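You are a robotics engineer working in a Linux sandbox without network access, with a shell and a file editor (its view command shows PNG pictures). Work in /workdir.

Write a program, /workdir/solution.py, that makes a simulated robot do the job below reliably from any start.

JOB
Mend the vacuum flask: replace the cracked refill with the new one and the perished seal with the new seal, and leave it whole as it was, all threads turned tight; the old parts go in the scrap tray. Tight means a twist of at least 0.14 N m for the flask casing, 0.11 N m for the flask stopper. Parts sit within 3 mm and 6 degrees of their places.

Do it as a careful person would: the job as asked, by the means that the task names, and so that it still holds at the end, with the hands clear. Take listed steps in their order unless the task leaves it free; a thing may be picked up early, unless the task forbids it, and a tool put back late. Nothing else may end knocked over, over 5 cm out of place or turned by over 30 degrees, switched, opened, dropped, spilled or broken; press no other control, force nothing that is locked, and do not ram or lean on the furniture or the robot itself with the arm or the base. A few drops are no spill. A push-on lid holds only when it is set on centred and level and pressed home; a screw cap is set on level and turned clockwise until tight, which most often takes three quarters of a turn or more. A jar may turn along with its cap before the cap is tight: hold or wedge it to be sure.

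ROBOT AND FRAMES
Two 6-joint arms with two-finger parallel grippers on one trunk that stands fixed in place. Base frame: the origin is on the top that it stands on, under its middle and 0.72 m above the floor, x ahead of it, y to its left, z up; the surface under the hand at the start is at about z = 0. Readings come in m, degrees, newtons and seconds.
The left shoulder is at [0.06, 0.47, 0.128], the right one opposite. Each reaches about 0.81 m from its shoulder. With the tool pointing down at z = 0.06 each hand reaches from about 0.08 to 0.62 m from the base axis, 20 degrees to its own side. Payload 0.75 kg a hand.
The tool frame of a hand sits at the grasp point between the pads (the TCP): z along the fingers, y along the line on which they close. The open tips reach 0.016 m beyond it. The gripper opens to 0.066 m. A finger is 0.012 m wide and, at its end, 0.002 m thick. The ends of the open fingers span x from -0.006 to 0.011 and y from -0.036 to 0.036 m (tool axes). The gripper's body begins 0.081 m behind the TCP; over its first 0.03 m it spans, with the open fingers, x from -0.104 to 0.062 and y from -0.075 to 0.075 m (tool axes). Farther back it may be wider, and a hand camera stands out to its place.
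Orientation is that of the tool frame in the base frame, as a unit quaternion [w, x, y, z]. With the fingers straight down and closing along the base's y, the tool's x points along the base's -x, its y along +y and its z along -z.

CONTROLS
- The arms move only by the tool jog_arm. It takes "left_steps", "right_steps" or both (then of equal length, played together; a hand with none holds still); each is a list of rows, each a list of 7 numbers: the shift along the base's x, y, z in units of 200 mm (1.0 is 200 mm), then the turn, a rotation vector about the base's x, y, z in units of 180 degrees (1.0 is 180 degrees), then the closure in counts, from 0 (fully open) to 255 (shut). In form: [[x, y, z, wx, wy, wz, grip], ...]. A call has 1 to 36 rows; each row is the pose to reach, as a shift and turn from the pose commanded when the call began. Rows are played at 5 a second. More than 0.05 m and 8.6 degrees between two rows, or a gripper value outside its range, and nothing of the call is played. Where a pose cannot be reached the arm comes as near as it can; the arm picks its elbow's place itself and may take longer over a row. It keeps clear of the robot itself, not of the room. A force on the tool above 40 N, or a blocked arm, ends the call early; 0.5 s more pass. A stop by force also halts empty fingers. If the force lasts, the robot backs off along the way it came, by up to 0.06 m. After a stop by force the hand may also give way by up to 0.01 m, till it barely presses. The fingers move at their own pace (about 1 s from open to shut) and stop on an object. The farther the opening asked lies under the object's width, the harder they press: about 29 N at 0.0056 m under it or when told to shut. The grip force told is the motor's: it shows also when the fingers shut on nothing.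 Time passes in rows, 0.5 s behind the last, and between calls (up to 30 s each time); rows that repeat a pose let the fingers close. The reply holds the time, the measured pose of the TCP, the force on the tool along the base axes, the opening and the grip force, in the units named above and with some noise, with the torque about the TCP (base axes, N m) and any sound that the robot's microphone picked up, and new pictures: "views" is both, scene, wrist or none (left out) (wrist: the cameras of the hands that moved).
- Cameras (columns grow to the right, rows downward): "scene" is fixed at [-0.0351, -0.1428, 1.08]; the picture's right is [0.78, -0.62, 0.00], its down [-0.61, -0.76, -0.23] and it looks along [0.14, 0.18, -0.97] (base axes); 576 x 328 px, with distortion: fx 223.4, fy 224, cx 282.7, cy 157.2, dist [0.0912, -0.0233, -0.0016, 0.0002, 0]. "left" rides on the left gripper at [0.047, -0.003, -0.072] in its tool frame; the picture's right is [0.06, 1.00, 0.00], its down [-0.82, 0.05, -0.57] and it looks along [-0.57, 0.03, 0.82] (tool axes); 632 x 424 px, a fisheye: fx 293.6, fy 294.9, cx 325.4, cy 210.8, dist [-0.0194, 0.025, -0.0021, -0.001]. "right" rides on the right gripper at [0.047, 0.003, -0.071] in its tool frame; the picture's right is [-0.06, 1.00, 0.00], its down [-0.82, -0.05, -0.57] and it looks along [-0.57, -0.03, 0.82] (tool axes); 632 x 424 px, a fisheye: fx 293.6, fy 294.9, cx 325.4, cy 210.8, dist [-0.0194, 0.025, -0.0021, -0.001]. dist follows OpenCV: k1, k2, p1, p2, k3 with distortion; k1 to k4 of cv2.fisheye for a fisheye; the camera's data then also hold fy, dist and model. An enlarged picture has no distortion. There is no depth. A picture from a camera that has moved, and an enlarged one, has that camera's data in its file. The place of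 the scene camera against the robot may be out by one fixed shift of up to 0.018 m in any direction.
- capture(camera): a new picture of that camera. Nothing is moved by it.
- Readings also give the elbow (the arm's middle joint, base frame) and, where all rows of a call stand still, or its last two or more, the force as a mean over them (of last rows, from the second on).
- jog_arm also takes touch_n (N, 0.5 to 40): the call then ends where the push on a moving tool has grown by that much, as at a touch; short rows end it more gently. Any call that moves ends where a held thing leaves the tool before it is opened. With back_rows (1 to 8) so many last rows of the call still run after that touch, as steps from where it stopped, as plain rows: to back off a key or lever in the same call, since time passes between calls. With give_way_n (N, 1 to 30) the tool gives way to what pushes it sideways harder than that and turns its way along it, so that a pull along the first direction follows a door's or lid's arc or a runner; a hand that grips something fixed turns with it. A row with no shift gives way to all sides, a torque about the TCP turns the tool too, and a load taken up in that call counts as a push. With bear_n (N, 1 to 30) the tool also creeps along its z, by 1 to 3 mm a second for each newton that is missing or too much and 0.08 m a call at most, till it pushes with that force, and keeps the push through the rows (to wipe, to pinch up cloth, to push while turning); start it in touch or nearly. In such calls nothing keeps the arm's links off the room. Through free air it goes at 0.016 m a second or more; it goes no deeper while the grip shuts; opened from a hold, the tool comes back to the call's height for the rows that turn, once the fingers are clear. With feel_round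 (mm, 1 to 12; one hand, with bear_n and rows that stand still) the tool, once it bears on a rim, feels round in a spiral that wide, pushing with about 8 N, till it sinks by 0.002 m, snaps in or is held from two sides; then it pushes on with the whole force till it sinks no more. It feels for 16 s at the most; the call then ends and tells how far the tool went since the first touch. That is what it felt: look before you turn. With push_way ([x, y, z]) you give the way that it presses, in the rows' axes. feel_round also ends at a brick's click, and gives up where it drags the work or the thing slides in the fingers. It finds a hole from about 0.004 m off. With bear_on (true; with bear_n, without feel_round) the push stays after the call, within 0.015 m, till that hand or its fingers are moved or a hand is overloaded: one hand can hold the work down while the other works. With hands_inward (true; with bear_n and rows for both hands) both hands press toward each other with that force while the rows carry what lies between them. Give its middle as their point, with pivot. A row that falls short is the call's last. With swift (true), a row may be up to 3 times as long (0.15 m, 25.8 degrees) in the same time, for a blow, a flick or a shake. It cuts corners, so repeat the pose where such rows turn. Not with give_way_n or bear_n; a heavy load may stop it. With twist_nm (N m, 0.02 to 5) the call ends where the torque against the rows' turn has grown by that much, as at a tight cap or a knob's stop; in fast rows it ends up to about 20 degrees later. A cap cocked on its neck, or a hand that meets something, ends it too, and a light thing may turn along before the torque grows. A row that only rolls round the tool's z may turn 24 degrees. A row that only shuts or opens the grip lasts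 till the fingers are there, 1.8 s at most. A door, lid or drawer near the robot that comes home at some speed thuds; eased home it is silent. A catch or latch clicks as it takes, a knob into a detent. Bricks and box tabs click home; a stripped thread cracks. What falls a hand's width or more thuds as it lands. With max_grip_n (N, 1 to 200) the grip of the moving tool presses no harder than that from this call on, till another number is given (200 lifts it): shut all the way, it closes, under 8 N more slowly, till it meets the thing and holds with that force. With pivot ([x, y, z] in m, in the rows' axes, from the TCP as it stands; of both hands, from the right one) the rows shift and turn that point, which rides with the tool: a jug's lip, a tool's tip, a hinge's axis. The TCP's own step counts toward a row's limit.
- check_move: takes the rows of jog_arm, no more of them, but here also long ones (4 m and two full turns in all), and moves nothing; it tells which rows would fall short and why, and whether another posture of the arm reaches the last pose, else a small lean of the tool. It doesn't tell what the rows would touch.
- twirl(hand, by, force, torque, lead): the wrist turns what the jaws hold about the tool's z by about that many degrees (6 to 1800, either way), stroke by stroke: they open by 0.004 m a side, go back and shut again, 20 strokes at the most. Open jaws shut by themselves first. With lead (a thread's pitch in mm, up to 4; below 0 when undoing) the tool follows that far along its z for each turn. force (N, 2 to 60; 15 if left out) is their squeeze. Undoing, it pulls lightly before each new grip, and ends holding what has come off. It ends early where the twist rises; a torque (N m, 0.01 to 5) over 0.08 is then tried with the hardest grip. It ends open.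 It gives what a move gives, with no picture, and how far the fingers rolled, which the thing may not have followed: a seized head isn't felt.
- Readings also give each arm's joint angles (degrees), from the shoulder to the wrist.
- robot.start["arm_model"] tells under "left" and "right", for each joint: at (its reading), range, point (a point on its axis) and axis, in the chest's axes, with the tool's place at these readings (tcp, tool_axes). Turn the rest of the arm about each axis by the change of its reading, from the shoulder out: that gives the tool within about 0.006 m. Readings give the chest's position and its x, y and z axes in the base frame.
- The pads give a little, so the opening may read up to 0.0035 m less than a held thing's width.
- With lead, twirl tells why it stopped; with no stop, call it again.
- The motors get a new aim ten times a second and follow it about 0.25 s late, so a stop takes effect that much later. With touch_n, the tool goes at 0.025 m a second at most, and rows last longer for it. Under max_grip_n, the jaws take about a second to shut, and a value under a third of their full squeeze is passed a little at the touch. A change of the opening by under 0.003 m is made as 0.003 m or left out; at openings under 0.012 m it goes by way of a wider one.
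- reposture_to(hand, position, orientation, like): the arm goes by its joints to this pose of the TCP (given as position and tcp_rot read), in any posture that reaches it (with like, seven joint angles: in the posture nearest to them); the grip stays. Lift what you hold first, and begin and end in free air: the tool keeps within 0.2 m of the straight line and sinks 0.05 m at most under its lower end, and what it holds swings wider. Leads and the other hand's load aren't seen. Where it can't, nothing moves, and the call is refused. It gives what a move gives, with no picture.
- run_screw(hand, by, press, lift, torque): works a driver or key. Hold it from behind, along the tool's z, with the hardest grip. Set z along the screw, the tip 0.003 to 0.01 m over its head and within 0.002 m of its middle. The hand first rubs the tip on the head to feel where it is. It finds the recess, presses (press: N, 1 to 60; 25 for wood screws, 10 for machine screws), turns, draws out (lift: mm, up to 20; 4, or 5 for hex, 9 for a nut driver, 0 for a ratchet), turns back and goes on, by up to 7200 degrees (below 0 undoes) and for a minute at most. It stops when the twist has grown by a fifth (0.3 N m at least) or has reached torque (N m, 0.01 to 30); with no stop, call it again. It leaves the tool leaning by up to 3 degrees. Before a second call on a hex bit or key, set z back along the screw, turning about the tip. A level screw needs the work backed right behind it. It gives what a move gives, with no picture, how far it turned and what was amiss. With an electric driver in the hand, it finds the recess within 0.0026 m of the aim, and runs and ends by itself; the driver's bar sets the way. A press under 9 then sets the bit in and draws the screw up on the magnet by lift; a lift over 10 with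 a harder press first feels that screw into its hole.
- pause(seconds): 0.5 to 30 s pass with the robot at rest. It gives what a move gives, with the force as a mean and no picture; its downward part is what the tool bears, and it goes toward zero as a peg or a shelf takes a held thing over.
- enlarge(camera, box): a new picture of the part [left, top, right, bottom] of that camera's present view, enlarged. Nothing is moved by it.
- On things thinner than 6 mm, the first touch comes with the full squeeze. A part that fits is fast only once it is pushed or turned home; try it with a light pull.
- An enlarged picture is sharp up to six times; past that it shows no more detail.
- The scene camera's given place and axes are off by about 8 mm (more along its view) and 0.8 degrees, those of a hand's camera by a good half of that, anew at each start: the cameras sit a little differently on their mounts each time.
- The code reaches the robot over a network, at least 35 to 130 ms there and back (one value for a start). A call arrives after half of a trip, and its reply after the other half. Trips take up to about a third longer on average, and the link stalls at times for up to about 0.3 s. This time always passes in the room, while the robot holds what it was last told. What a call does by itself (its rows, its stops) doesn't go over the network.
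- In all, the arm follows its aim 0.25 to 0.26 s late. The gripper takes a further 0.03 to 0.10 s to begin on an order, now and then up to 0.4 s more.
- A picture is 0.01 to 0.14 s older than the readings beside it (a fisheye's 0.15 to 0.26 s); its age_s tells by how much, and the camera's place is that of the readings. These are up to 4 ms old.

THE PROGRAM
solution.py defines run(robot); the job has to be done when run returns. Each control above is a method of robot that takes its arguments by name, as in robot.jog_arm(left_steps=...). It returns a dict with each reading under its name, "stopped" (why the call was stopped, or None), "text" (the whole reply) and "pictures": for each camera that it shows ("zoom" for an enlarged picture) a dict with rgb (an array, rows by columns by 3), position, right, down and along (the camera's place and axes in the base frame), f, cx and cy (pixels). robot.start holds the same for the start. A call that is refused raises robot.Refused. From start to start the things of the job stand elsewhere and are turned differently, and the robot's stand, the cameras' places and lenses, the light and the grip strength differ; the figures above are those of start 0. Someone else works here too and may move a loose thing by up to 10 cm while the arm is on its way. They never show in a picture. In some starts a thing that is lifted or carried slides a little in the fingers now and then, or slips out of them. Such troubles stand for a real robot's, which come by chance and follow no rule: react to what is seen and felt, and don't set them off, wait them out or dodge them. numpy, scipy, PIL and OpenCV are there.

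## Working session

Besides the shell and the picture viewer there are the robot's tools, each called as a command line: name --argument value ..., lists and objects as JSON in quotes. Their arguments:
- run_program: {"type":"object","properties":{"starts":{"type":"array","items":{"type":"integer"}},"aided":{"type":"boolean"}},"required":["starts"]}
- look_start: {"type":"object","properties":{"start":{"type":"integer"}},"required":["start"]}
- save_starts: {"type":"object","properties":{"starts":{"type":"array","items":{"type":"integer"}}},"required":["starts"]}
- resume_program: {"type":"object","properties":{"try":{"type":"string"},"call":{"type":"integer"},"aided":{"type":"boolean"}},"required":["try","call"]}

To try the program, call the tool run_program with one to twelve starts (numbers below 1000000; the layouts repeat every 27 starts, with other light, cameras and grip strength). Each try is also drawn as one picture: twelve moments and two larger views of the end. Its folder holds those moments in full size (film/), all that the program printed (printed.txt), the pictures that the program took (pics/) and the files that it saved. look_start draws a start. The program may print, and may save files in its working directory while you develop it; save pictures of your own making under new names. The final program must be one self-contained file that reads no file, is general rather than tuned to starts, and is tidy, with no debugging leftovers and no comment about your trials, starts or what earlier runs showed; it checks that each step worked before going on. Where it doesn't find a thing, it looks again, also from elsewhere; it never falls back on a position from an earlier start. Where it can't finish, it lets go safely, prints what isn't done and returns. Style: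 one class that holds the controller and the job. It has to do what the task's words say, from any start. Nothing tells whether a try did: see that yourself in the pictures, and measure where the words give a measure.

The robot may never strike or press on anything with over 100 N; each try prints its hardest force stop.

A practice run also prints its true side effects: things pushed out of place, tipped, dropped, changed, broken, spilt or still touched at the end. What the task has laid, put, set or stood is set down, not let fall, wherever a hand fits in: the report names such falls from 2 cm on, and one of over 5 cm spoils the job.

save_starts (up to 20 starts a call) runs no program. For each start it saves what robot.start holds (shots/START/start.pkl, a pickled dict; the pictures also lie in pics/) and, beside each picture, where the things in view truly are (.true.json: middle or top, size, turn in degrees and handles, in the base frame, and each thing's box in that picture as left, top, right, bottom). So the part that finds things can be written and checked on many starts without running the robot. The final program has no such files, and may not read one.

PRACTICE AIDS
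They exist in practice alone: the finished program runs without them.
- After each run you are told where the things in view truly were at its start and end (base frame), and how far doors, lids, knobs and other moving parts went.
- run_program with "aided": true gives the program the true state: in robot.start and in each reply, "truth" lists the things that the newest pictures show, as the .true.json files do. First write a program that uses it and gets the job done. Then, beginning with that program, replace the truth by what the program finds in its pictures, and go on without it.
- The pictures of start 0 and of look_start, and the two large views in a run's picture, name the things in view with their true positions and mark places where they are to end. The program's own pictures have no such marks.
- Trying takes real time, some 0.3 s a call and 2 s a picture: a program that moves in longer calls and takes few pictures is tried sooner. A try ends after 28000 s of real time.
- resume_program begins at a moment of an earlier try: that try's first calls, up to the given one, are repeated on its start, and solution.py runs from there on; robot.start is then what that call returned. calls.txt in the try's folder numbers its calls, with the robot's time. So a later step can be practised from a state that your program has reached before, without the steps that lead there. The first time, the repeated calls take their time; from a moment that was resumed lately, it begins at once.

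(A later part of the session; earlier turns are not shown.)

View /workdir/runs/074_start435/film.png

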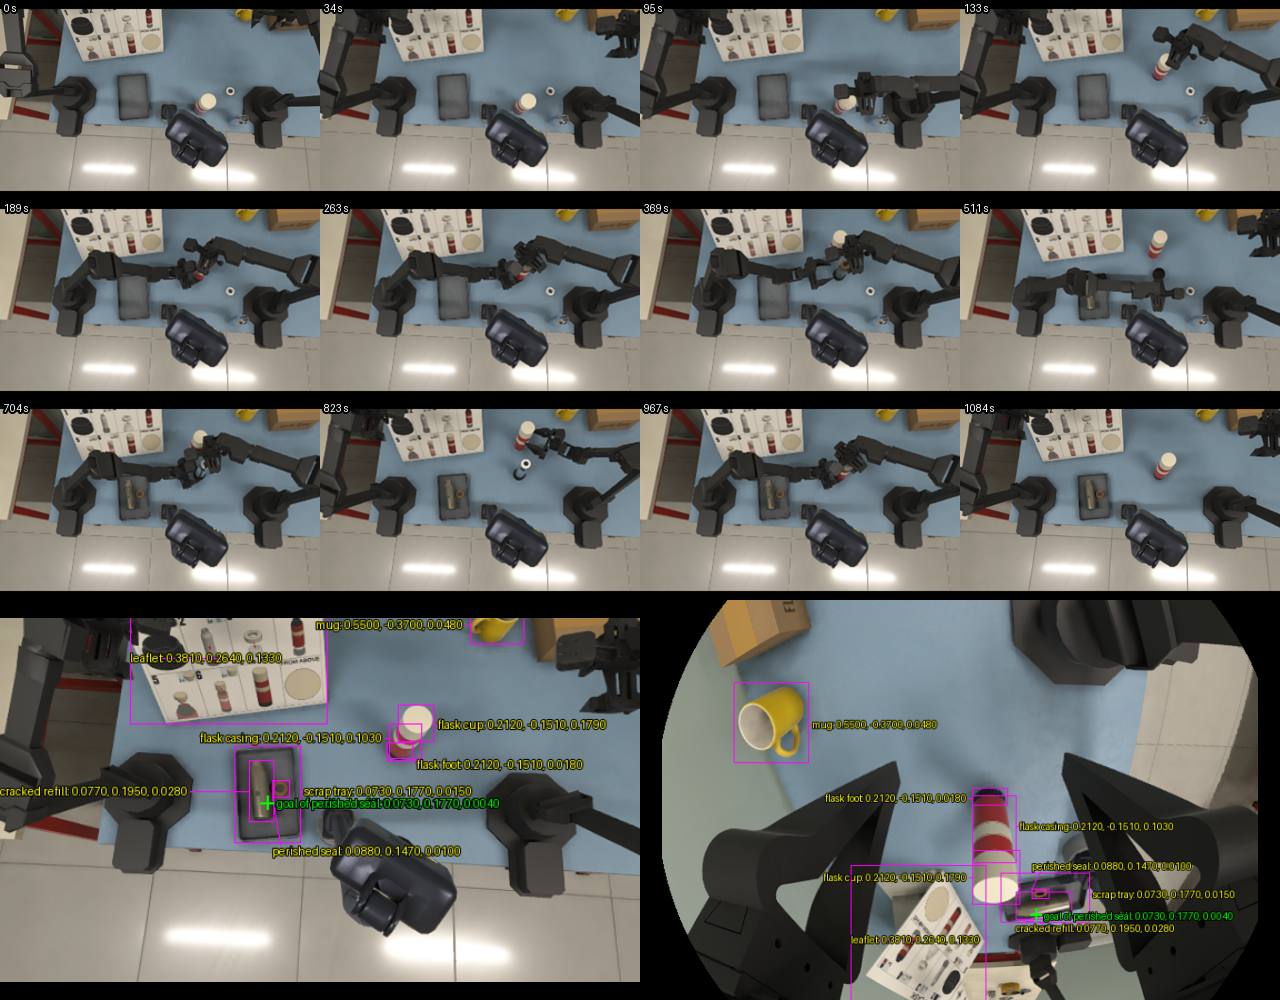

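```bash
cd /workdir; cp -r src src_v10; cat src/a_head.py src/b_parts.py; sed -n 395,627p src/e_ctrl.py
```

```text
"""Mends the vacuum flask with two arms.

The hand on the side of the spare parts (the worker) handles things from above;
the hand on the side of the scrap tray (the holder) steadies the foot and takes
the old parts away. Things are found in the pictures of the hand cameras, and
each close look also refines a model of where the hands truly are.
"""
from itertools import takewhile
from types import SimpleNamespace as Record

import cv2
import numpy as np
from scipy.optimize import least_squares
from scipy.spatial import ConvexHull
from scipy.spatial.distance import cdist
from scipy.spatial.transform import Rotation

UP = np.array([0.0, 0.0, 1.0])
OPEN, SHUT = 0, 255

# ---- The robot (metres; points of a hand are in its tool frame) ----

SHOULDER = {"left": np.array([0.06, 0.47, 0.128]), "right": np.array([0.06, -0.47, 0.128])}
JOINT_SIGN = {"left": np.array([-1, 1, 1, -1, 1, -1]), "right": np.ones(6)}
JOINT_LOW = np.radians([-170, -100, 38, -165, -100, -168])
JOINT_HIGH = np.radians([170, 66, 168, 165, 122, 168])
# How far a joint's command may lead it either way before friction lets it follow.
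JOINT_PLAY = np.radians([0.14, 0.38, 0.27, 0.16, 0.16, 0.12])
STRAIGHT_WRIST = np.radians(11)
UPPER_ARM, ELBOW_KINK = np.hypot(0.3, 0.05955), np.arctan2(0.05955, 0.3)
FOREARM, WRIST_TO_TCP = 0.3, 0.1997
WIDEST = 0.066
FINGERTIPS = np.array([0.0025, 0.0, 0.016])
PINCH = np.array([0.001, 0.0, 0.016])
CAMERA_AT = {"left": np.array([0.0472, -0.0028, -0.0715]), "right": np.array([0.0472, 0.0028, -0.0715])}
CAMERA_AXES = {
    "left": np.array([[0.06, 0.9982, 0.0], [-0.8174, 0.0492, -0.574], [-0.573, 0.0344, 0.8188]]).T,
    "right": np.array([[-0.06, 0.9982, 0.0], [-0.8174, -0.0492, -0.574], [-0.573, -0.0344, 0.8188]]).T,
}
# Corners of a finger from its tip; the first five lie on the outline that the camera sees.
FINGER = 1e-3 * np.array([
    [14.05, 23.15, -46.7], [5, 1.6, 0], [5, 0, 0], [-5, 0, 0], [-21.9, 4.8, -46.5],
    [-5, 1.6, 0], [33, 31, -58], [33, 6, -58], [-31, 31, -58], [-31, 5, -58], [33, 31, -85], [-31, 5, -85]])
# Balls (x, y, z, radius) that cover one finger, and the rest of the hand.
FINGER_BALLS = 1e-3 * np.array([
    [2.5, 2, 10, 6], [3, 6, -4, 11], [4, 11, -24, 18], [-12, 17, -45, 18], [20, 17, -45, 18], [0, 17, -68, 22]])
HAND_BALLS = 1e-3 * np.array([
    [0, -55, -88, 26], [0, -20, -88, 26], [0, 20, -88, 26], [0, 55, -88, 26], [53, 0, -85, 17],
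    [-80, 0, -120, 36], [-45, 0, -120, 25], [0, 0, -120, 38], [0, 0, -160, 38], [0, 0, -200, 42]])
POST_RADIUS, POST_HEIGHT = 0.055, 0.08
SHAFT_FOOT, SHAFT_WAY, SHAFT_RADIUS = np.array([0.0, 0.0, 0.06]), np.array([-0.287, 0.0, 0.958]), 0.03
# Usual size of an arm's errors: six joint offsets, a shift of its base, a turn of its camera.
ERROR_SIZE = np.r_[np.radians([1.5, 0.8, 0.8, 3, 3, 2]), [0.004] * 3, np.radians([0.5] * 3)]
# How much they change from one posture to the next.
ERROR_DRIFT = np.r_[np.radians([0.1, 0.15, 0.15, 0.35, 0.35, 0.35]), [0.0004] * 3, np.radians([0.02] * 3)]

# ---- The parts ----


def round_part(profile, rims, flanks=(), marks=(), grip=0.0, squeeze=200, wall=0.0):
    """A turned part, measured from the middle of its base.

    profile: its outer (radius, height) from the base up; rims: (radius, height) of its visible edges;
    flanks: (radius, from, to) of its straight sides; marks: (tone, height, ring, other ring), where
    the first ring of radii has more of that tone than the other one when it is seen from above.
    It is taken at the height grip: across its body or, as a seal stays round so, by its wall to that depth.
    """
    radius = max(radius for radius, _ in profile)
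    return Record(profile=profile, rims=rims, flanks=flanks, marks=marks, radius=radius, height=profile[-1][1],
                  grip=grip, squeeze=squeeze, aside=np.array([0, 0.0155 * bool(wall), wall]),
                  gape=0.022 if wall else WIDEST, stand_back=0.03 if profile[-1][0] > 0.03 else 0.0,
                  widths=(0.0015, 0.014) if wall else (2 * radius - 0.005, 2 * radius + 0.002))


def ring_seal(colour):
    marks = [(colour, 0.012, (0.013, 0.019), other) for other in ((0, 0.009), (0.023, 0.03))]
    return round_part([(0.0205, 0), (0.0205, 0.012)], [(0.0205, 0), (0.0203, 0.0118), (0.0115, 0.012)],
                      marks=marks, grip=0.012, squeeze=15, wall=0.006)


NEW_SEAL, OLD_SEAL = ring_seal("pale"), ring_seal("brown")
REFILL = round_part(
    [(0.0235, 0), (0.0235, 0.116), (0.0145, 0.131), (0.0145, 0.1405), (0.0155, 0.141), (0.0155, 0.145)],
    [(0.0233, 0.005), (0.0233, 0.1155), (0.0156, 0.1443), (0.0122, 0.144)], [(0.0232, 0.005, 0.113)],
    [("light", 0.145, (0.012, 0.016), (0, 0.01)), ("light", 0.145, (0.018, 0.03), (0, 0.01))], grip=0.09, squeeze=20)
# The casing keeps its stopper and its cup on throughout.
CASING = round_part(
    [(0.031, 0), (0.031, 0.179)],
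    [(0.031, 0.0003), (0.031, 0.07), (0.031, 0.1), (0.031, 0.131), (0.0307, 0.1787)], [(0.031, 0.001, 0.176)],
    [("red", 0.006, (0, 0.031), (0.045, 0.06)), ("pale", 0.179, (0, 0.03), (0.04, 0.055))], grip=0.111)

# The flask at each stage: whole, without its casing, without the seal as well, and its foot alone.
FLASK = round_part(
    [(0.031, 0), (0.031, 0.203)],
    [(0.0312, 0.0005), (0.031, 0.024), (0.031, 0.094), (0.031, 0.124), (0.031, 0.155), (0.0307, 0.2027)],
    [(0.0312, 0.001, 0.023), (0.031, 0.025, 0.2)],
    [("red", 0.03, (0, 0.031), (0.045, 0.06)), ("pale", 0.203, (0, 0.03), (0.04, 0.055))], grip=0.135)
BODY = [(0.031, 0), (0.031, 0.024), (0.0265, 0.0245), (0.0265, 0.036), (0.0235, 0.0365), (0.0235, 0.128),
        (0.0145, 0.143)]
SEALED = round_part(
    BODY + [(0.0145, 0.149), (0.0205, 0.1495), (0.0205, 0.161)],
    [(0.0306, 0.024), (0.0235, 0.1275), (0.0205, 0.149), (0.0203, 0.1608), (0.0115, 0.161)], [(0.0235, 0.04, 0.126)],
    [("light", 0.161, ring, (0, 0.01)) for ring in ((0.013, 0.019), (0.022, 0.03))], grip=0.161, wall=0.005)
UNSEALED = round_part(
    BODY + [(0.0145, 0.1525), (0.0155, 0.153), (0.0155, 0.157)],
    [(0.0233, 0.1275), (0.0156, 0.1563), (0.0122, 0.156)], [(0.0232, 0.04, 0.125)],
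    [("light", 0.157, ring, (0, 0.01)) for ring in ((0.012, 0.016), (0.018, 0.03))], grip=0.157, wall=0.005)
FOOT = round_part(
    [(0.029, 0), (0.031, 0.002), (0.031, 0.024), (0.0269, 0.0245), (0.0269, 0.036)],
    [(0.029, 0.0002), (0.0306, 0.024), (0.0261, 0.0357), (0.0245, 0.036)],
    [(0.0311, 0.003, 0.022), (0.0269, 0.025, 0.034)], [("light", 0.024, (0.04, 0.055), (0, 0.029))], grip=0.01)
# Heights over the base of the foot.
SOCKET_FLOOR, CASING_SEAT, THREAD_START, SEAL_SEAT = 0.012, 0.024, 0.03, 0.149

# Each thing's name and shape, and the shape that the flask has with it.
THINGS = [("flask", FLASK, None), ("casing", CASING, FLASK), ("new refill", REFILL, UNSEALED),
          ("new seal", NEW_SEAL, SEALED), ("cracked refill", REFILL, UNSEALED), ("perished seal", OLD_SEAL, SEALED)]
TRAY_SIZE, TRAY_RIM, TRAY_FLOOR = np.array([0.23, 0.15]), 0.03, 0.004

# ---- The room ----

MAP_CORNER, MAP_CELL, MAP_SHAPE = np.array([-0.35, -0.65]), 0.0025, (380, 520)
CLUTTER_HEIGHT, SAFE_HEIGHT = 0.27, 0.32
# Where the left hand looks from (x, y, bearing, dip); the right hand's stations mirror these.
STATIONS = [(0.14, 0.11, -90, 72), (0.14, 0.15, -90, 90), (0.05, 0.24, -20, 95), (0.14, 0.27, -90, 90),
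            (0.28, 0.22, 0, 88), (0.22, 0.4, -90, 90)]
MORE_STATIONS = [(0.1, 0.33, -60, 90), (0.2, 0.13, -40, 90), (0.3, 0.35, -130, 90), (0.12, 0.2, -130, 85)]

# ---- The job ----

HOVER, LIFTED = 0.015, 0.29
ANY_DIP = (90, 75, 60, 50)
MOVING_RISK = 0.7
# How the holder takes a part of the flask from the side: it comes in by points that lie so far back and up.
SIDE_WAY = ((0.075, 0.035), (0.045, 0.006), (-0.004, 0.0))
FOOT_HOLD = Record(shape=FOOT, base=0.0, height=0.013, dip=30)
REFILL_HOLD = Record(shape=REFILL, base=SOCKET_FLOOR, height=0.08, dip=10)
# How far beside the tray's long axis the old parts are laid: the first choice, then the others.
REFILL_LINES, SEAL_LINES = (0.02, 0.008), (-0.035, -0.026, -0.045)
# Degrees that the casing turns with each grip; the twists (N m) at which it is tight, and surely home.
STROKE, TIGHT, HOME_TWIST = 70, 0.14, 0.38
        surprise = miss @ weight @ miss
        self.debug_surprise(surprise)
        if surprise > 25:
            return False
        gain = self.doubt @ effect[:5].T @ weight
        self.belief += gain @ miss
        self.doubt -= gain @ effect[:5] @ self.doubt
        self.doubt = (self.doubt + self.doubt.T) / 2
        return True

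    def shows(self, view, thing):
        """How much of a thing's outline lies free in a view."""
        points = outline(Record(**{**vars(view), "screens": []}), thing.shape, thing.place, UP)[0]
        ends = thing.place + np.outer([0, thing.shape.height], UP)
        if len(points) < 20 or not in_sight(Record(**{**vars(view), "screens": []}), ends).all():
            return 0.0
        rays = points[:, None] + (view.eye - points)[:, None] * np.linspace(0.02, 0.9, 30)[:, None]
        return float((in_sight(view, points) & (self.room_at(rays, [thing], False).min(1) > 0)).mean())

    def study(self, thing, views):
        """Inspects a thing in those views that show it well; tells in how many it was found."""
        good = [view for view in views if self.shows(view, thing) > 0.7]
        good.sort(key=lambda view: unit(view.eye - thing.place)[2])
        count = sum(self.inspect(view, thing) for view in good)
        for view in views:
            self.place_view(view)
        return count

    def possible_places(self, thing, within):
        """The cells of the map where a thing may have got to, within so far of its last place."""
        points = map_points(0.01)
        reach = np.min([apart(points, shoulder) for shoulder in SHOULDER.values()], 0)
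        allowed = (self.room_at(points) > 0.5 * thing.shape.radius) & (ring_mean(self.bare, 0.035, 0.06) > 0.4)
        return allowed & (reach > 0.11) & (reach < 0.6) & (apart(points, thing.place) < within)

    def in_tray(self, thing, views):
        """Whether the views show an old part lying in the tray; that is then noted as its place."""
        inside = gap_to_tray(self.tray, map_points()) < -0.01
        if thing is self.old_refill:
            warm = merged(views, "warm", REFILL.radius)
            warm = np.maximum(warm - np.median(warm[inside]), 0)
            merits = rectangles(warm, (REFILL.height, 2 * REFILL.radius), range(0, 180, 10)).max(0)
        else:
            merits = likeness(views, thing.shape) * (thing is self.old_seal)
        place, merit = next(peaks(merits * inside, 1))
        self.debug_peak(thing, place, merit)
        if merit > 0.09:
            thing.place[:] = place
        return merit > 0.09

    def locate(self, thing, views, within=np.inf):
        """Searches the views for a standing thing: of the likeliest places it takes the one that most views confirm."""
        thing.standing = False
        before, best = (self.belief.copy(), self.doubt.copy()), (0, None, None)
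        for place, merit in peaks(likeness(views, thing.shape) * self.possible_places(thing, within), 3):
            self.debug_peak(thing, place, merit)
            if merit > 0.09:
                self.put(thing, place, 0.004 if self.flask.standing else 0.02)
                tried = merit * self.study(thing, views), self.belief.copy(), self.doubt.copy()
                best = tried if tried[0] > best[0] else best
                self.belief[:], self.doubt[:] = before
        thing.standing = best[0] > 0
        if thing.standing:
            self.belief[:], self.doubt[:] = best[1:]
        for view in views:
            self.place_view(view)
        return thing.standing

    def locate_fallen(self, thing, views, within):
        """Searches the views for a long part that lies on its side."""
        shape, bearings, fits = thing.shape, np.arange(0, 180, 6), []
        if shape.height < 2 * shape.radius:
            return False
        tones = sum(merged(views, name, shape.radius) for name in ("warm", "not table")) / 2
        merits = rectangles(tones, (shape.height, 2 * shape.radius), bearings)
        for place, merit in peaks(merits.max(0) * self.possible_places(thing, within), 4):
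            middle, along = place + shape.radius * UP, toward(on_map(bearings[merits.argmax(0)], place))
            self.debug_peak(thing, place, merit)
            for view in sorted(views, key=lambda view: np.linalg.norm(view.eye - middle))[:4 if merit > 0.2 else 0]:
                if in_sight(view, middle + np.outer([-0.5, 0, 0.5], along * shape.height)).all():
                    fits += [match_fallen(view, shape, middle, axis) for axis in (along, -along)]
        fits = [fit for fit in fits if fit.share > 0.55]
        self.debug_fallen(thing, fits)
        if fits:
            thing.lying = max(fits, key=lambda fit: fit.share)
            thing.place[:] = thing.lying.middle * [1, 1, 0]
        return bool(fits)

    def map_bare_table(self):
        bare = sum(from_above(view, "table", 0.0)[0] > 0.5 for view in self.overviews) > 0
        patches = cv2.connectedComponents((ring_mean(bare, 0, 0.012) > 0.9).astype(np.uint8))[1]
        self.bare = ring_mean(patches == 1 + np.bincount(patches.ravel(), minlength=2)[1:].argmax(), 0, 0.012) > 0.02

    def behind_flask(self):
        """The cells of the map that the overviews would show, were the flask not in the way."""
        hidden, shown = np.zeros((2,) + MAP_SHAPE, bool)
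        points = map_points()
        for view in self.overviews if self.flask.standing else ():
            rays = points + (view.eye - points) * np.linspace(0, FLASK.height / view.eye[2], 8)[:, None, None, None]
            seen = from_above(view, "table", 0.0)[1]
            blocked = apart(rays, self.flask.place).min(0) < FLASK.radius + 0.015
            hidden, shown = hidden | seen & blocked, shown | seen & ~blocked
        return hidden & ~shown

    def map_table(self):
        """Maps where the table has been seen bare; whatever else stands on it is kept clear of."""
        self.map_bare_table()
        bare = self.bare
        table = np.zeros(MAP_SHAPE, np.uint8)
        cv2.fillConvexPoly(table, cv2.convexHull(cv2.findNonZero(bare.astype(np.uint8))), 1)
        self.off_table = MAP_CELL * cv2.distanceTransform(table, cv2.DIST_L2, 5)
        self.tray = self.clutter = None
        self.tray = find_tray(self.overviews, self.off_table > 0.05)
        points = map_points()
        known = (self.room_at(points) < 0.02) | self.behind_flask()
        for shoulder in SHOULDER.values():
            known |= (np.abs(points - shoulder + [0.04, 0, 0])[..., :2] < [0.16, 0.125]).all(-1)
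        unknown = (self.off_table > 0) & ~bare & ~known
        unknown = ring_mean(ring_mean(unknown, 0, 0.032) > 0.97, 0, 0.045) * unknown > 0.01
        self.clutter = MAP_CELL * cv2.distanceTransform((~unknown).astype(np.uint8), cv2.DIST_L2, 5)

    def take_stock(self):
        """Finds everything in the overviews taken so far."""
        middle = grid(np.arange(0, 0.25, 0.01), np.arange(-0.35, 0.35, 0.01)).reshape(-1, 3)
        for hand in self.hands:
            views = [view for view in self.overviews if view.hand is hand]
            for view in views:
                view.table_colour = usual_colour(views, middle)
        self.map_bare_table()
        self.locate(self.flask, self.overviews)
        self.map_table()
        self.locate(self.seal, self.overviews)
        self.locate(self.refill, self.overviews)

    def measure(self, hand, thing):
        """Looks closely at a standing thing; true if it is where it is expected, and its place is then exact."""
        ends = thing.place + np.outer([0, thing.shape.height], UP)
        view = self.close_up(hand, ends, thing.shape.radius + 0.01)
        if self.inspect(view, thing):
            return True
        before = self.belief.copy(), self.doubt.copy()
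        self.put(thing, thing.place, 0.008)
        self.doubt[hand.slots, hand.slots] += (0.4 * ERROR_SIZE) ** 2
        if self.inspect(view, thing):
            return True
        self.belief[:], self.doubt[:] = before
        return False

    def sight_load(self, viewer, carrier, length):
        """Looks at the lower end of a held part to learn how it sits; true if that is about as expected."""
        load, (base, axis), own = carrier.load, self.load_pose(carrier), viewer is carrier
        view = self.close_up(viewer, base + np.outer([-0.008, length], axis), load.shape.radius + 0.008)
        if own:
            view.screens.pop()
        for spread in [0.002] if own else [0.002, 0.006]:
            found = match(view, load.shape, *self.load_pose(carrier), loosely(spread, 700 * spread))
            self.debug_load(view, carrier, found)
            if found.share > 0.65 and found.rim_share > 0.62 * own:
                self.hold(carrier, load.thing, found.base, found.axis, square=own)
                return True
        return False

    def sight_slid_load(self, hand):
        """Looks for a part that may have slid or swung in the fingers."""
        view, load = self.overview(hand), hand.load
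        view.screens.pop()
        found = match_held(view, load.shape, *self.pose(hand), load.base, load.axis)
        self.debug_slid(view, hand, found)
        if found.merit > 1.15:
            self.hold(hand, load.thing, found.base, found.axis, square=True)

    def casing_height(self):
        """How high over the base of the held foot the holder's camera shows the red of the casing to begin."""
        view = self.close_up(self.holder, self.held_foot() + np.outer([0.01, 0.05], UP), 0.035)
        base, heights = self.held_foot(), np.arange(0.012, 0.05, 0.0001)
        spokes = toward(bearing_of(view.eye - base) + np.arange(-30, 31, 3))
        wall = base + CASING.radius * spokes[:, None] + np.outer(heights, UP)
        red, green, _ = np.moveaxis(sample(view.rgb.astype(np.float32), project(view, wall)), -1, 0)
        redness = np.median(red - green, 0)
        return heights[np.cumsum(max(0.4 * redness.max(), 8) - redness).argmax()]

    def casing_middle(self):
        """Where the worker, with its fingers round the casing on the foot, sees its axis at the height of the grip."""
        base = self.flask.place + 0.027 * UP
        view = self.close_up(self.worker, base + np.outer([0, CASING.grip], UP), CASING.radius + 0.008)
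        found = match(view, CASING, base, UP, loosely(0.003, 1.5))
        self.debug_middle(view, found)
        base, axis = (found.base, found.axis) if found.share > 0.6 else (base, UP)
        return base + axis * (FLASK.grip - base[2])

    def overview(self, hand):
        """A whole picture, with the colour that the table has in it once that has been mapped."""
        self.call("pause", seconds=0.5)
        view = self.fresh_view(hand, self.call("capture", camera=hand.side)["pictures"][hand.side])
        if self.bare is not None:
            points = map_points()[self.bare][::7]
            points = points[in_sight(view, points)]
            nearest = points[np.argsort(apart(points, view.eye))[:1500]]
            view.table_colour = usual_colour([view], nearest) if len(nearest) else self.overviews[0].table_colour
        return view

    def survey(self, hand, stations):
        """Takes a picture from each station that the hand is free to go to."""
        mirror, views = 1 if hand.side == "left" else -1, []
        for x, y, bearing, dip in stations:
            pose = np.array([x, y * mirror, SAFE_HEIGHT]), attitude(bearing * mirror, dip)
            if self.clearance(hand, self.solve(hand, *pose), load=hand.load) > 0.01:
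                self.travel(hand, *pose)
                views.append(self.overview(hand))
        return views

    def search(self, hand, thing):
        """Looks for a thing that is not where it was: from round its last place, then from farther off."""
        print(f"Looking for the {thing.name}.")
        self.rise(hand, thing.shape.height + 0.04)
        self.make_way_for(hand)
        thing.standing, thing.lying, views = False, None, []
        bearings = bearing_of(thing.place - SHOULDER[hand.side]) + np.arange(-120, 121, 15)
        points, axes = thing.place * [1, 1, 0] + SAFE_HEIGHT * UP - 0.1 * toward(bearings), attitude(bearings)
        risks = self.risk(hand, points, axes) + 0.001 * np.abs(bearings - bearings.mean())
        while len(views) < 3 and risks.min() < 1:
            best = risks.argmin()
            self.travel(hand, points[best], axes[best])
            views.append(self.overview(hand))
            risks[np.abs(bearings - bearings[best]) < 50] = np.inf
        for stations, within in (([], 0.16), (STATIONS, 0.25), (MORE_STATIONS, np.inf)):
            if stations and hand is self.worker:
                self.send_holder_off()
            views += self.survey(hand, stations)
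            if views and (self.in_tray(thing, views) or self.locate(thing, views, within)
                          or self.locate_fallen(thing, views, within)):
                return
        raise RuntimeError(f"the {thing.name} can't be found")
```

```bash
cd /workdir; cat src/d_map.py; sed -n 150,323p src/c_geom.py
```

```text
# ---- Maps of the table ----

NEARBY = grid(*[np.arange(-64, 65) * MAP_CELL] * 2)


def map_points(height=0.0):
    return grid(*(MAP_CORNER[i] + MAP_CELL * np.arange(MAP_SHAPE[i]) for i in (0, 1)), height)


def on_map(values, points):
    cells = np.rint(np.nan_to_num(points[..., :2] - MAP_CORNER) / MAP_CELL).astype(int)
    cells = np.clip(cells, 0, np.array(MAP_SHAPE) - 1)
    return values[cells[..., 0], cells[..., 1]]


def ring_kernel(inner, outer):
    steps = np.arange(-int(outer / MAP_CELL) - 1, int(outer / MAP_CELL) + 2) * MAP_CELL
    radius = np.hypot(steps, steps[:, None])
    weights = np.clip(np.minimum(radius - inner if inner else 1, outer - radius) / MAP_CELL + 0.5, 0, 1)
    return (weights / weights.sum()).astype(np.float32)


def ring_mean(values, inner, outer):
    return cv2.filter2D(values.astype(np.float32), -1, ring_kernel(inner, outer))


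def usual_colour(views, points):
    colours = [sample(view.rgb, project(view, points[None]))[0, in_sight(view, points)] for view in views]
    return np.median(np.vstack(colours), 0)


def tone(view, name):
    """One quality of each pixel, judged against the colour of the table."""
    relative = np.log((cv2.GaussianBlur(view.rgb.astype(np.float32), (0, 0), 0.7) + 4) / (view.table_colour + 4))
    light = relative.mean(-1)
    if name == "not table":
        return 1 - tone(view, "table")
    if name == "table":
        red, green, blue = np.moveaxis(cv2.GaussianBlur(relative - light[..., None], (0, 0), 1.5), -1, 0)
        alike = (blue - red > -0.12) & (np.abs(green) < 0.07) & (light > -0.75) & (light < 0.35)
        return cv2.erode(alike.astype(np.float32), np.ones((3, 3)))
    return {"light": np.clip(light, -1, 0), "pale": np.clip(2 * relative[..., 0], 0, 1),
            "warm": np.clip(relative[..., 0] - relative[..., 2], 0, 1),
            "brown": np.clip(2 * (relative[..., 0] - relative[..., 2] - 0.45), 0, 1),
            "red": np.clip(2 * (relative[..., 0] - relative[..., 1] - 0.5), 0, 1)}[name].astype(np.float32)


def from_above(view, name, height):
    """A tone of the view laid out on the map at some height, and where the view shows that well."""
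    points = map_points(height)
    seen = unit(view.eye - points)[..., 2] > (0.25 if name == "red" or height > 0.15 else 0.48)
    seen[seen] = in_sight(view, points[seen])
    return sample(tone(view, name), project(view, points)) * seen, seen


def merged(views, name, height):
    """The mean of a tone on the map over several views; zero where none of them shows it."""
    layers, seen = np.swapaxes([from_above(view, name, height) for view in views], 0, 1)
    return (layers.sum(0) / (seen.sum(0) + 0.3)).astype(np.float32)


def likeness(views, shape):
    """For each place on the map, how much the views agree that such a part stands there."""
    votes, counts = np.zeros((2, len(shape.marks)) + MAP_SHAPE)
    for view in views:
        layers = {key: from_above(view, *key) for key in {mark[:2] for mark in shape.marks}}
        for k, (name, height, *rings) in enumerate(shape.marks):
            values, seen = layers[name, height]
            shown = [ring_mean(seen, *ring) for ring in rings]
            more, less = (ring_mean(values, *ring) / (share + 1e-6) for ring, share in zip(rings, shown))
            usable = np.minimum(*shown) > 0.6
            votes[k] += usable * np.clip(more - less, -0.1, 0.6)
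            counts[k] += usable
    return (votes / (counts + 2)).min(0)


def peaks(values, count):
    """The places of the highest few hills on a map, the highest first."""
    values, points = values.copy(), map_points()
    for _ in range(count):
        cell = np.unravel_index(values.argmax(), MAP_SHAPE)
        yield points[cell], values[cell]
        values[np.linalg.norm(points - points[cell], axis=-1) < 0.05] = -1


def gap_to_rectangle(points, bearing, size):
    """The distance of points in plan from the edge of a rectangle about the origin; below zero inside it."""
    local = np.abs(points @ about(2, np.radians(bearing)))[..., :2] - np.asarray(size) / 2
    return np.linalg.norm(np.maximum(local, 0), axis=-1) + np.minimum(local.max(-1), 0)


def gap_to_tray(tray, points):
    return gap_to_rectangle(points - tray.place, tray.bearing, TRAY_SIZE)


def rectangles(values, size, bearings):
    """For each bearing and place, how much higher the values are within a rectangle than just round it."""
    merits = []
    for bearing in bearings:
        gap = gap_to_rectangle(NEARBY, bearing, size)
        inside, outside = gap < 0, (gap > 0.003) & (gap < 0.02)
        kernel = inside / inside.sum() - outside / outside.sum()
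        merits.append(cv2.filter2D(values, -1, kernel.astype(np.float32)))
    return np.array(merits)


def find_tray(views, allowed):
    """The rectangle of the tray's size whose rim is dark against the table round it and its own floor."""
    light, best = merged(views, "light", TRAY_RIM - 0.004), Record(merit=-1)
    for bearing in range(-90, 90, 3):
        gap, local = gap_to_rectangle(NEARBY, bearing, TRAY_SIZE), NEARBY @ about(2, np.radians(bearing))
        sides = np.argmax(np.concatenate([local[..., :2], -local[..., :2]], -1) - np.tile(TRAY_SIZE / 2, 2), -1)
        rim, outside, inside = np.abs(gap + 0.003) < 0.004, np.abs(gap - 0.014) < 0.007, np.abs(gap + 0.025) < 0.008
        contrasts = []
        for side in range(4):
            zones = [zone & (sides == side) for zone in (rim, outside, inside)]
            kernel = sum(weight * zone / zone.sum() for weight, zone in zip((-1, 0.6, 0.4), zones))
            contrasts.append(cv2.filter2D(light, -1, kernel.astype(np.float32)))
        merit = (np.mean(contrasts, 0) + np.min(contrasts, 0)) / 2 * allowed
        if merit.max() > best.merit:
            best = Record(place=next(peaks(merit, 1))[0], bearing=bearing, merit=merit.max())
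    return best


def edge_frames(view, points, tangents):
    """The pixels of points on edges, with the directions across and along the edges."""
    pixels = project(view, points)
    along = unit(project(view, points + 1e-4 * tangents) - pixels)
    return pixels, along[:, ::-1] * [-1, 1], along


def nearest_edges(image, pixels, normals, along, reach):
    """The way along each normal to the likeliest edge, and that edge's contrast."""
    steps = np.arange(-reach - 1, reach + 1.01, 0.5)
    line = pixels[:, None] + steps[:, None] * normals[:, None]
    profile = sum(sample(image, line + k * along[:, None]) for k in range(-2, 3)) / 5
    slope, steps = np.linalg.norm(profile[:, 4:] - profile[:, :-4], axis=-1), steps[2:-2]
    before, here, after = slope[:, :-2], slope[:, 1:-1], slope[:, 2:]
    merit = np.minimum(here, 0.12 + 0.1 * here) * np.exp(-0.5 * (steps[1:-1] / (0.7 * reach)) ** 2)
    merit *= (here >= before) & (here > after)
    best = np.arange(len(pixels)), merit.argmax(1)
    shift = 0.5 * (before - after)[best] / np.minimum((before - 2 * here + after)[best], -1e-9)
    return steps[1:-1][best[1]] + 0.5 * np.clip(shift, -1, 1), np.where(merit[best] > 0, here[best], 0)


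def outline(view, shape, base, axis, count=64):
    """Points and tangents of the rims and flanks of a round part, where the camera can see them."""
    u, v = across(axis)
    eye = view.eye - base
    facing = np.arctan2(eye @ v, eye @ u)
    angles = facing + (np.arange(count) + 0.5) * 2 * np.pi / count
    spokes = np.outer(np.cos(angles), u) + np.outer(np.sin(angles), v)
    points = [radius * spokes + z * axis for radius, z in shape.rims]
    tangents = [np.cross(axis, spokes)] * len(points)
    for radius, low, high in shape.flanks:
        heights = np.arange(low + 0.001, high, 0.002)
        half = np.arccos(min(1.0, radius / np.hypot(eye @ u, eye @ v)))
        for angle in (facing - half, facing + half) if half > 0.3 else ():
            points.append(radius * (np.cos(angle) * u + np.sin(angle) * v) + np.outer(heights, axis))
            tangents.append(np.tile(axis, (len(heights), 1)))
    points, tangents = np.vstack(points), np.vstack(tangents)
    way = np.r_[np.arange(0.001, 0.02, 0.001), np.arange(0.02, 0.22, 0.002)]
    rays = points[:, None] + unit(eye - points)[:, None] * way[:, None]
    z = rays @ axis
    radii, heights = np.array(shape.profile).T
    inside = np.hypot(rays @ u, rays @ v) < np.interp(z, heights, radii) - 0.0005
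    covered = (inside & (z > heights[0] + 0.0005) & (z < heights[-1] - 0.0005)).any(1)
    seen = ~covered & in_sight(view, points + base)
    return points[seen] + base, tangents[seen]


def match_roughly(view, shape, base, axis, doubt):
    """Tries many poses round a guess and narrows down on the one whose outline lies on edges."""
    random, image = np.random.default_rng(0), smoothed(view.rgb, 1.5)
    points, tangents = outline(view, shape, base, axis, 40)
    if len(points) < 10:
        return base, axis
    normals, top, root = edge_frames(view, points, tangents)[1], base + axis * shape.height, np.linalg.cholesky(doubt)
    pixel_spread = view.focal[0] * np.sqrt(np.diag(doubt)[:3].max()) / np.linalg.norm(top - view.eye)
    best = np.zeros((1, 6))
    for width, share in ((12, 1.2), (7, 0.6), (4, 0.3), (2.5, 0.12)):
        step = normals * max(1.5, min(width, 0.6 * share * pixel_spread))
        tries = best[random.integers(len(best), size=900)] + random.normal(size=(900, 6)) * share
        tries[:len(best)] = best
        moves = tries @ root.T
        pixels = project(view, points + moves[:, None, :3] + np.cross(moves[:, None, 3:], points - top))
        contrast = np.linalg.norm(sample(image, pixels + step) - sample(image, pixels - step), axis=-1)
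        best = tries[np.argsort(0.001 * (tries ** 2).sum(1) - np.minimum(contrast, 0.2).mean(1))[:12]]
    move = root @ best[0]
    axis = turned(move[3:]) @ axis
    return top + move[:3] - axis * shape.height, axis


def match(view, shape, base, axis, doubt):
    """Fits a round part to a picture, from a guess of its base and axis.

    The doubt of the guess, and that of the result, is a covariance of the part's top
    and of a small turn about it. The shares tell how much of the outline, and of the rims, lies on edges.
    """
    base, axis = match_roughly(view, shape, base, axis, doubt)
    image, damping = smoothed(view.rgb, 0.8), np.linalg.inv(doubt)
    for reach in (6, 4, 3, 2, 2):
        points, tangents = outline(view, shape, base, axis)
        if len(points) < 20:
            return Record(base=base, axis=axis, share=0.0, rim_share=0.0)
        pixels, normals, along = edge_frames(view, points, tangents)
        miss, contrast = nearest_edges(image, pixels, normals, along, reach)
        top, found = base + axis * shape.height, contrast > 0.025
        slide = np.stack([((project(view, points + 1e-5 * e) - pixels) * normals).sum(1) for e in np.eye(3)], 1) / 1e-5
        effect, step = np.hstack([slide, np.cross(points - top, slide)]), np.zeros(6)
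        for _ in range(6):
            weight = found / (1 + ((miss - effect @ step) / max(0.6, reach / 4)) ** 2)
            knowledge = effect.T @ (effect * weight[:, None]) / 4
            step = np.linalg.solve(knowledge + damping, effect.T @ (miss * weight) / 4)
        axis = turned(step[3:]) @ axis
        base = top + step[:3] - axis * shape.height
    ray = top - view.eye
    depth = ray * (0.00015 + 0.2 * np.linalg.norm(ray) / view.focal[0]) / shape.radius
    doubt = np.linalg.inv(knowledge + 0.01 * damping) + loosely(0.0002, 0.17)
    doubt[:3, :3] += np.outer(depth, depth)
    slack = np.maximum(1.2, 0.0003 * np.linalg.norm(slide, axis=1))
    on_edge, rims = found & (np.abs(miss - effect @ step) < slack), np.abs(tangents @ axis) < 0.5
    return Record(base=base, axis=axis, top=base + axis * shape.height, doubt=doubt,
                  share=on_edge.mean(), rim_share=on_edge[rims].sum() / max(rims.sum(), 8))


def match_fallen(view, shape, middle, axis):
    """Fits a round part that lies on its side, with its middle at a known height."""
    found = match(view, shape, middle - axis * shape.height / 2, axis, loosely(0.008, 4))
    ray = found.base + found.axis * shape.height / 2 - view.eye
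    depth = (middle[2] - view.eye[2]) / ray[2]
    return Record(middle=view.eye + ray * depth, axis=unit(found.axis * [1, 1, 0]), share=found.share - abs(depth - 1))


def match_held(view, shape, point, axes, base, axis):
    """Fits a part in the fingers, however it has slid between the pads and swung about them.

    The pinch is at that point with those axes; the part's base and axis were last seen so in the tool's axes.
    """
    image, guesses = smoothed(view.rgb, 1.2), []
    moves = grid(np.arange(-0.004, 0.0041, 0.001), np.arange(-0.01, 0.01, 0.001)).reshape(-1, 3)[:, :2]
    for swing in axes @ about(1, np.radians(np.r_[-96:-30:4, -30:30:2, 30:97:4])):
        way = swing @ axis
        shifts = moves @ [np.cross(axes[:, 1], way), way]
        for slide in np.arange(0.005, max(shape.height + base @ axis, 0.006), 0.02):
            start = point + swing @ base - slide * way
            points, tangents = outline(view, shape, start, way, 32)
            if len(points) > 10:
                pixels, step = project(view, points + shifts[:, None]), 2 * edge_frames(view, points, tangents)[1]
                contrast = np.linalg.norm(sample(image, pixels + step) - sample(image, pixels - step), axis=-1)
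                merit = (np.minimum(contrast, 0.2) - 0.06) @ np.where(np.abs(tangents @ way) < 0.5, 1, 0.3)
                guesses.append((-merit.max(), start + shifts[merit.argmax()], way))
    guesses = [(0, point + axes @ base, axes @ axis), *sorted(guesses, key=lambda guess: guess[0])[:30]]
    fits = [match(view, shape, start, way, loosely(0.001, 0.7)) for _, start, way in guesses]
    for fit in fits:
        fit.merit = fit.share + fit.rim_share - 20 * abs((fit.base - point) @ np.cross(axes[:, 1], fit.axis))
    fits[0].merit += 0.15
    return max(fits, key=lambda fit: fit.merit)


def loosely(metres, degrees):
    """The doubt of a pose that is known to about so much."""
    return np.diag([metres] * 3 + [np.radians(degrees)] * 3) ** 2


def find_fingertips(view, opening):
    """The point between the fingertips as a view in tool axes shows it, and how well the fingers fit."""
    points, tangents = [], []
    for side in (-1, 1):
        corners = (FINGER + [0, opening / 2, 0]) * [1, side, 1]
        for start, end, shares in ((1, 0, np.linspace(0.03, 0.5, 12)), (2, 3, np.linspace(0.12, 0.88, 8)),
                                   (3, 4, np.linspace(0.03, 0.7, 14))):
            edge = corners[end] - corners[start]
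            points.append(corners[start] + np.outer(shares, edge))
            tangents.append(np.tile(unit(edge) * side * (-1 if start == 1 else 1), (len(shares), 1)))
    points, tangents = np.vstack(points), np.vstack(tangents)
    image, zoom = smoothed(view.rgb, 0.8), view.focal[0] / 293
    tries = FINGERTIPS + 1.2e-3 * (np.indices((31, 31, 31)).reshape(3, -1).T - 15)
    step = 2 * zoom * edge_frames(view, points + FINGERTIPS, tangents)[1]
    pixels, grey = project(view, points + tries[:, None]), image.mean(-1)
    merit = np.clip(sample(grey, pixels + step) - sample(grey, pixels - step), -0.1, 0.15).mean(1)

    def placed(x, corners=points):
        return (corners + 1e-3 * x[:3] - view.eye) @ turned([0.01 * x[3], 0, 0.01 * x[4]]) + view.eye

    def misses(x):
        return np.r_[((project(view, placed(x)) - edges) * normals).sum(1)[contrast > 0.04], 0.5 * x[3:]]

    x = np.r_[1e3 * tries[merit.argmax()], 0, 0]
    for reach in (4, 2.5, 2):
        pixels, normals, along = edge_frames(view, placed(x), tangents)
        miss, contrast = nearest_edges(image, pixels, normals, along, reach * zoom)
        edges = pixels + miss[:, None] * normals
        x = least_squares(misses, x, loss="cauchy", f_scale=0.5).x
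    return placed(x, np.zeros(3)), (np.abs(misses(x)[:-2]) < 0.7).sum() / len(points)
```

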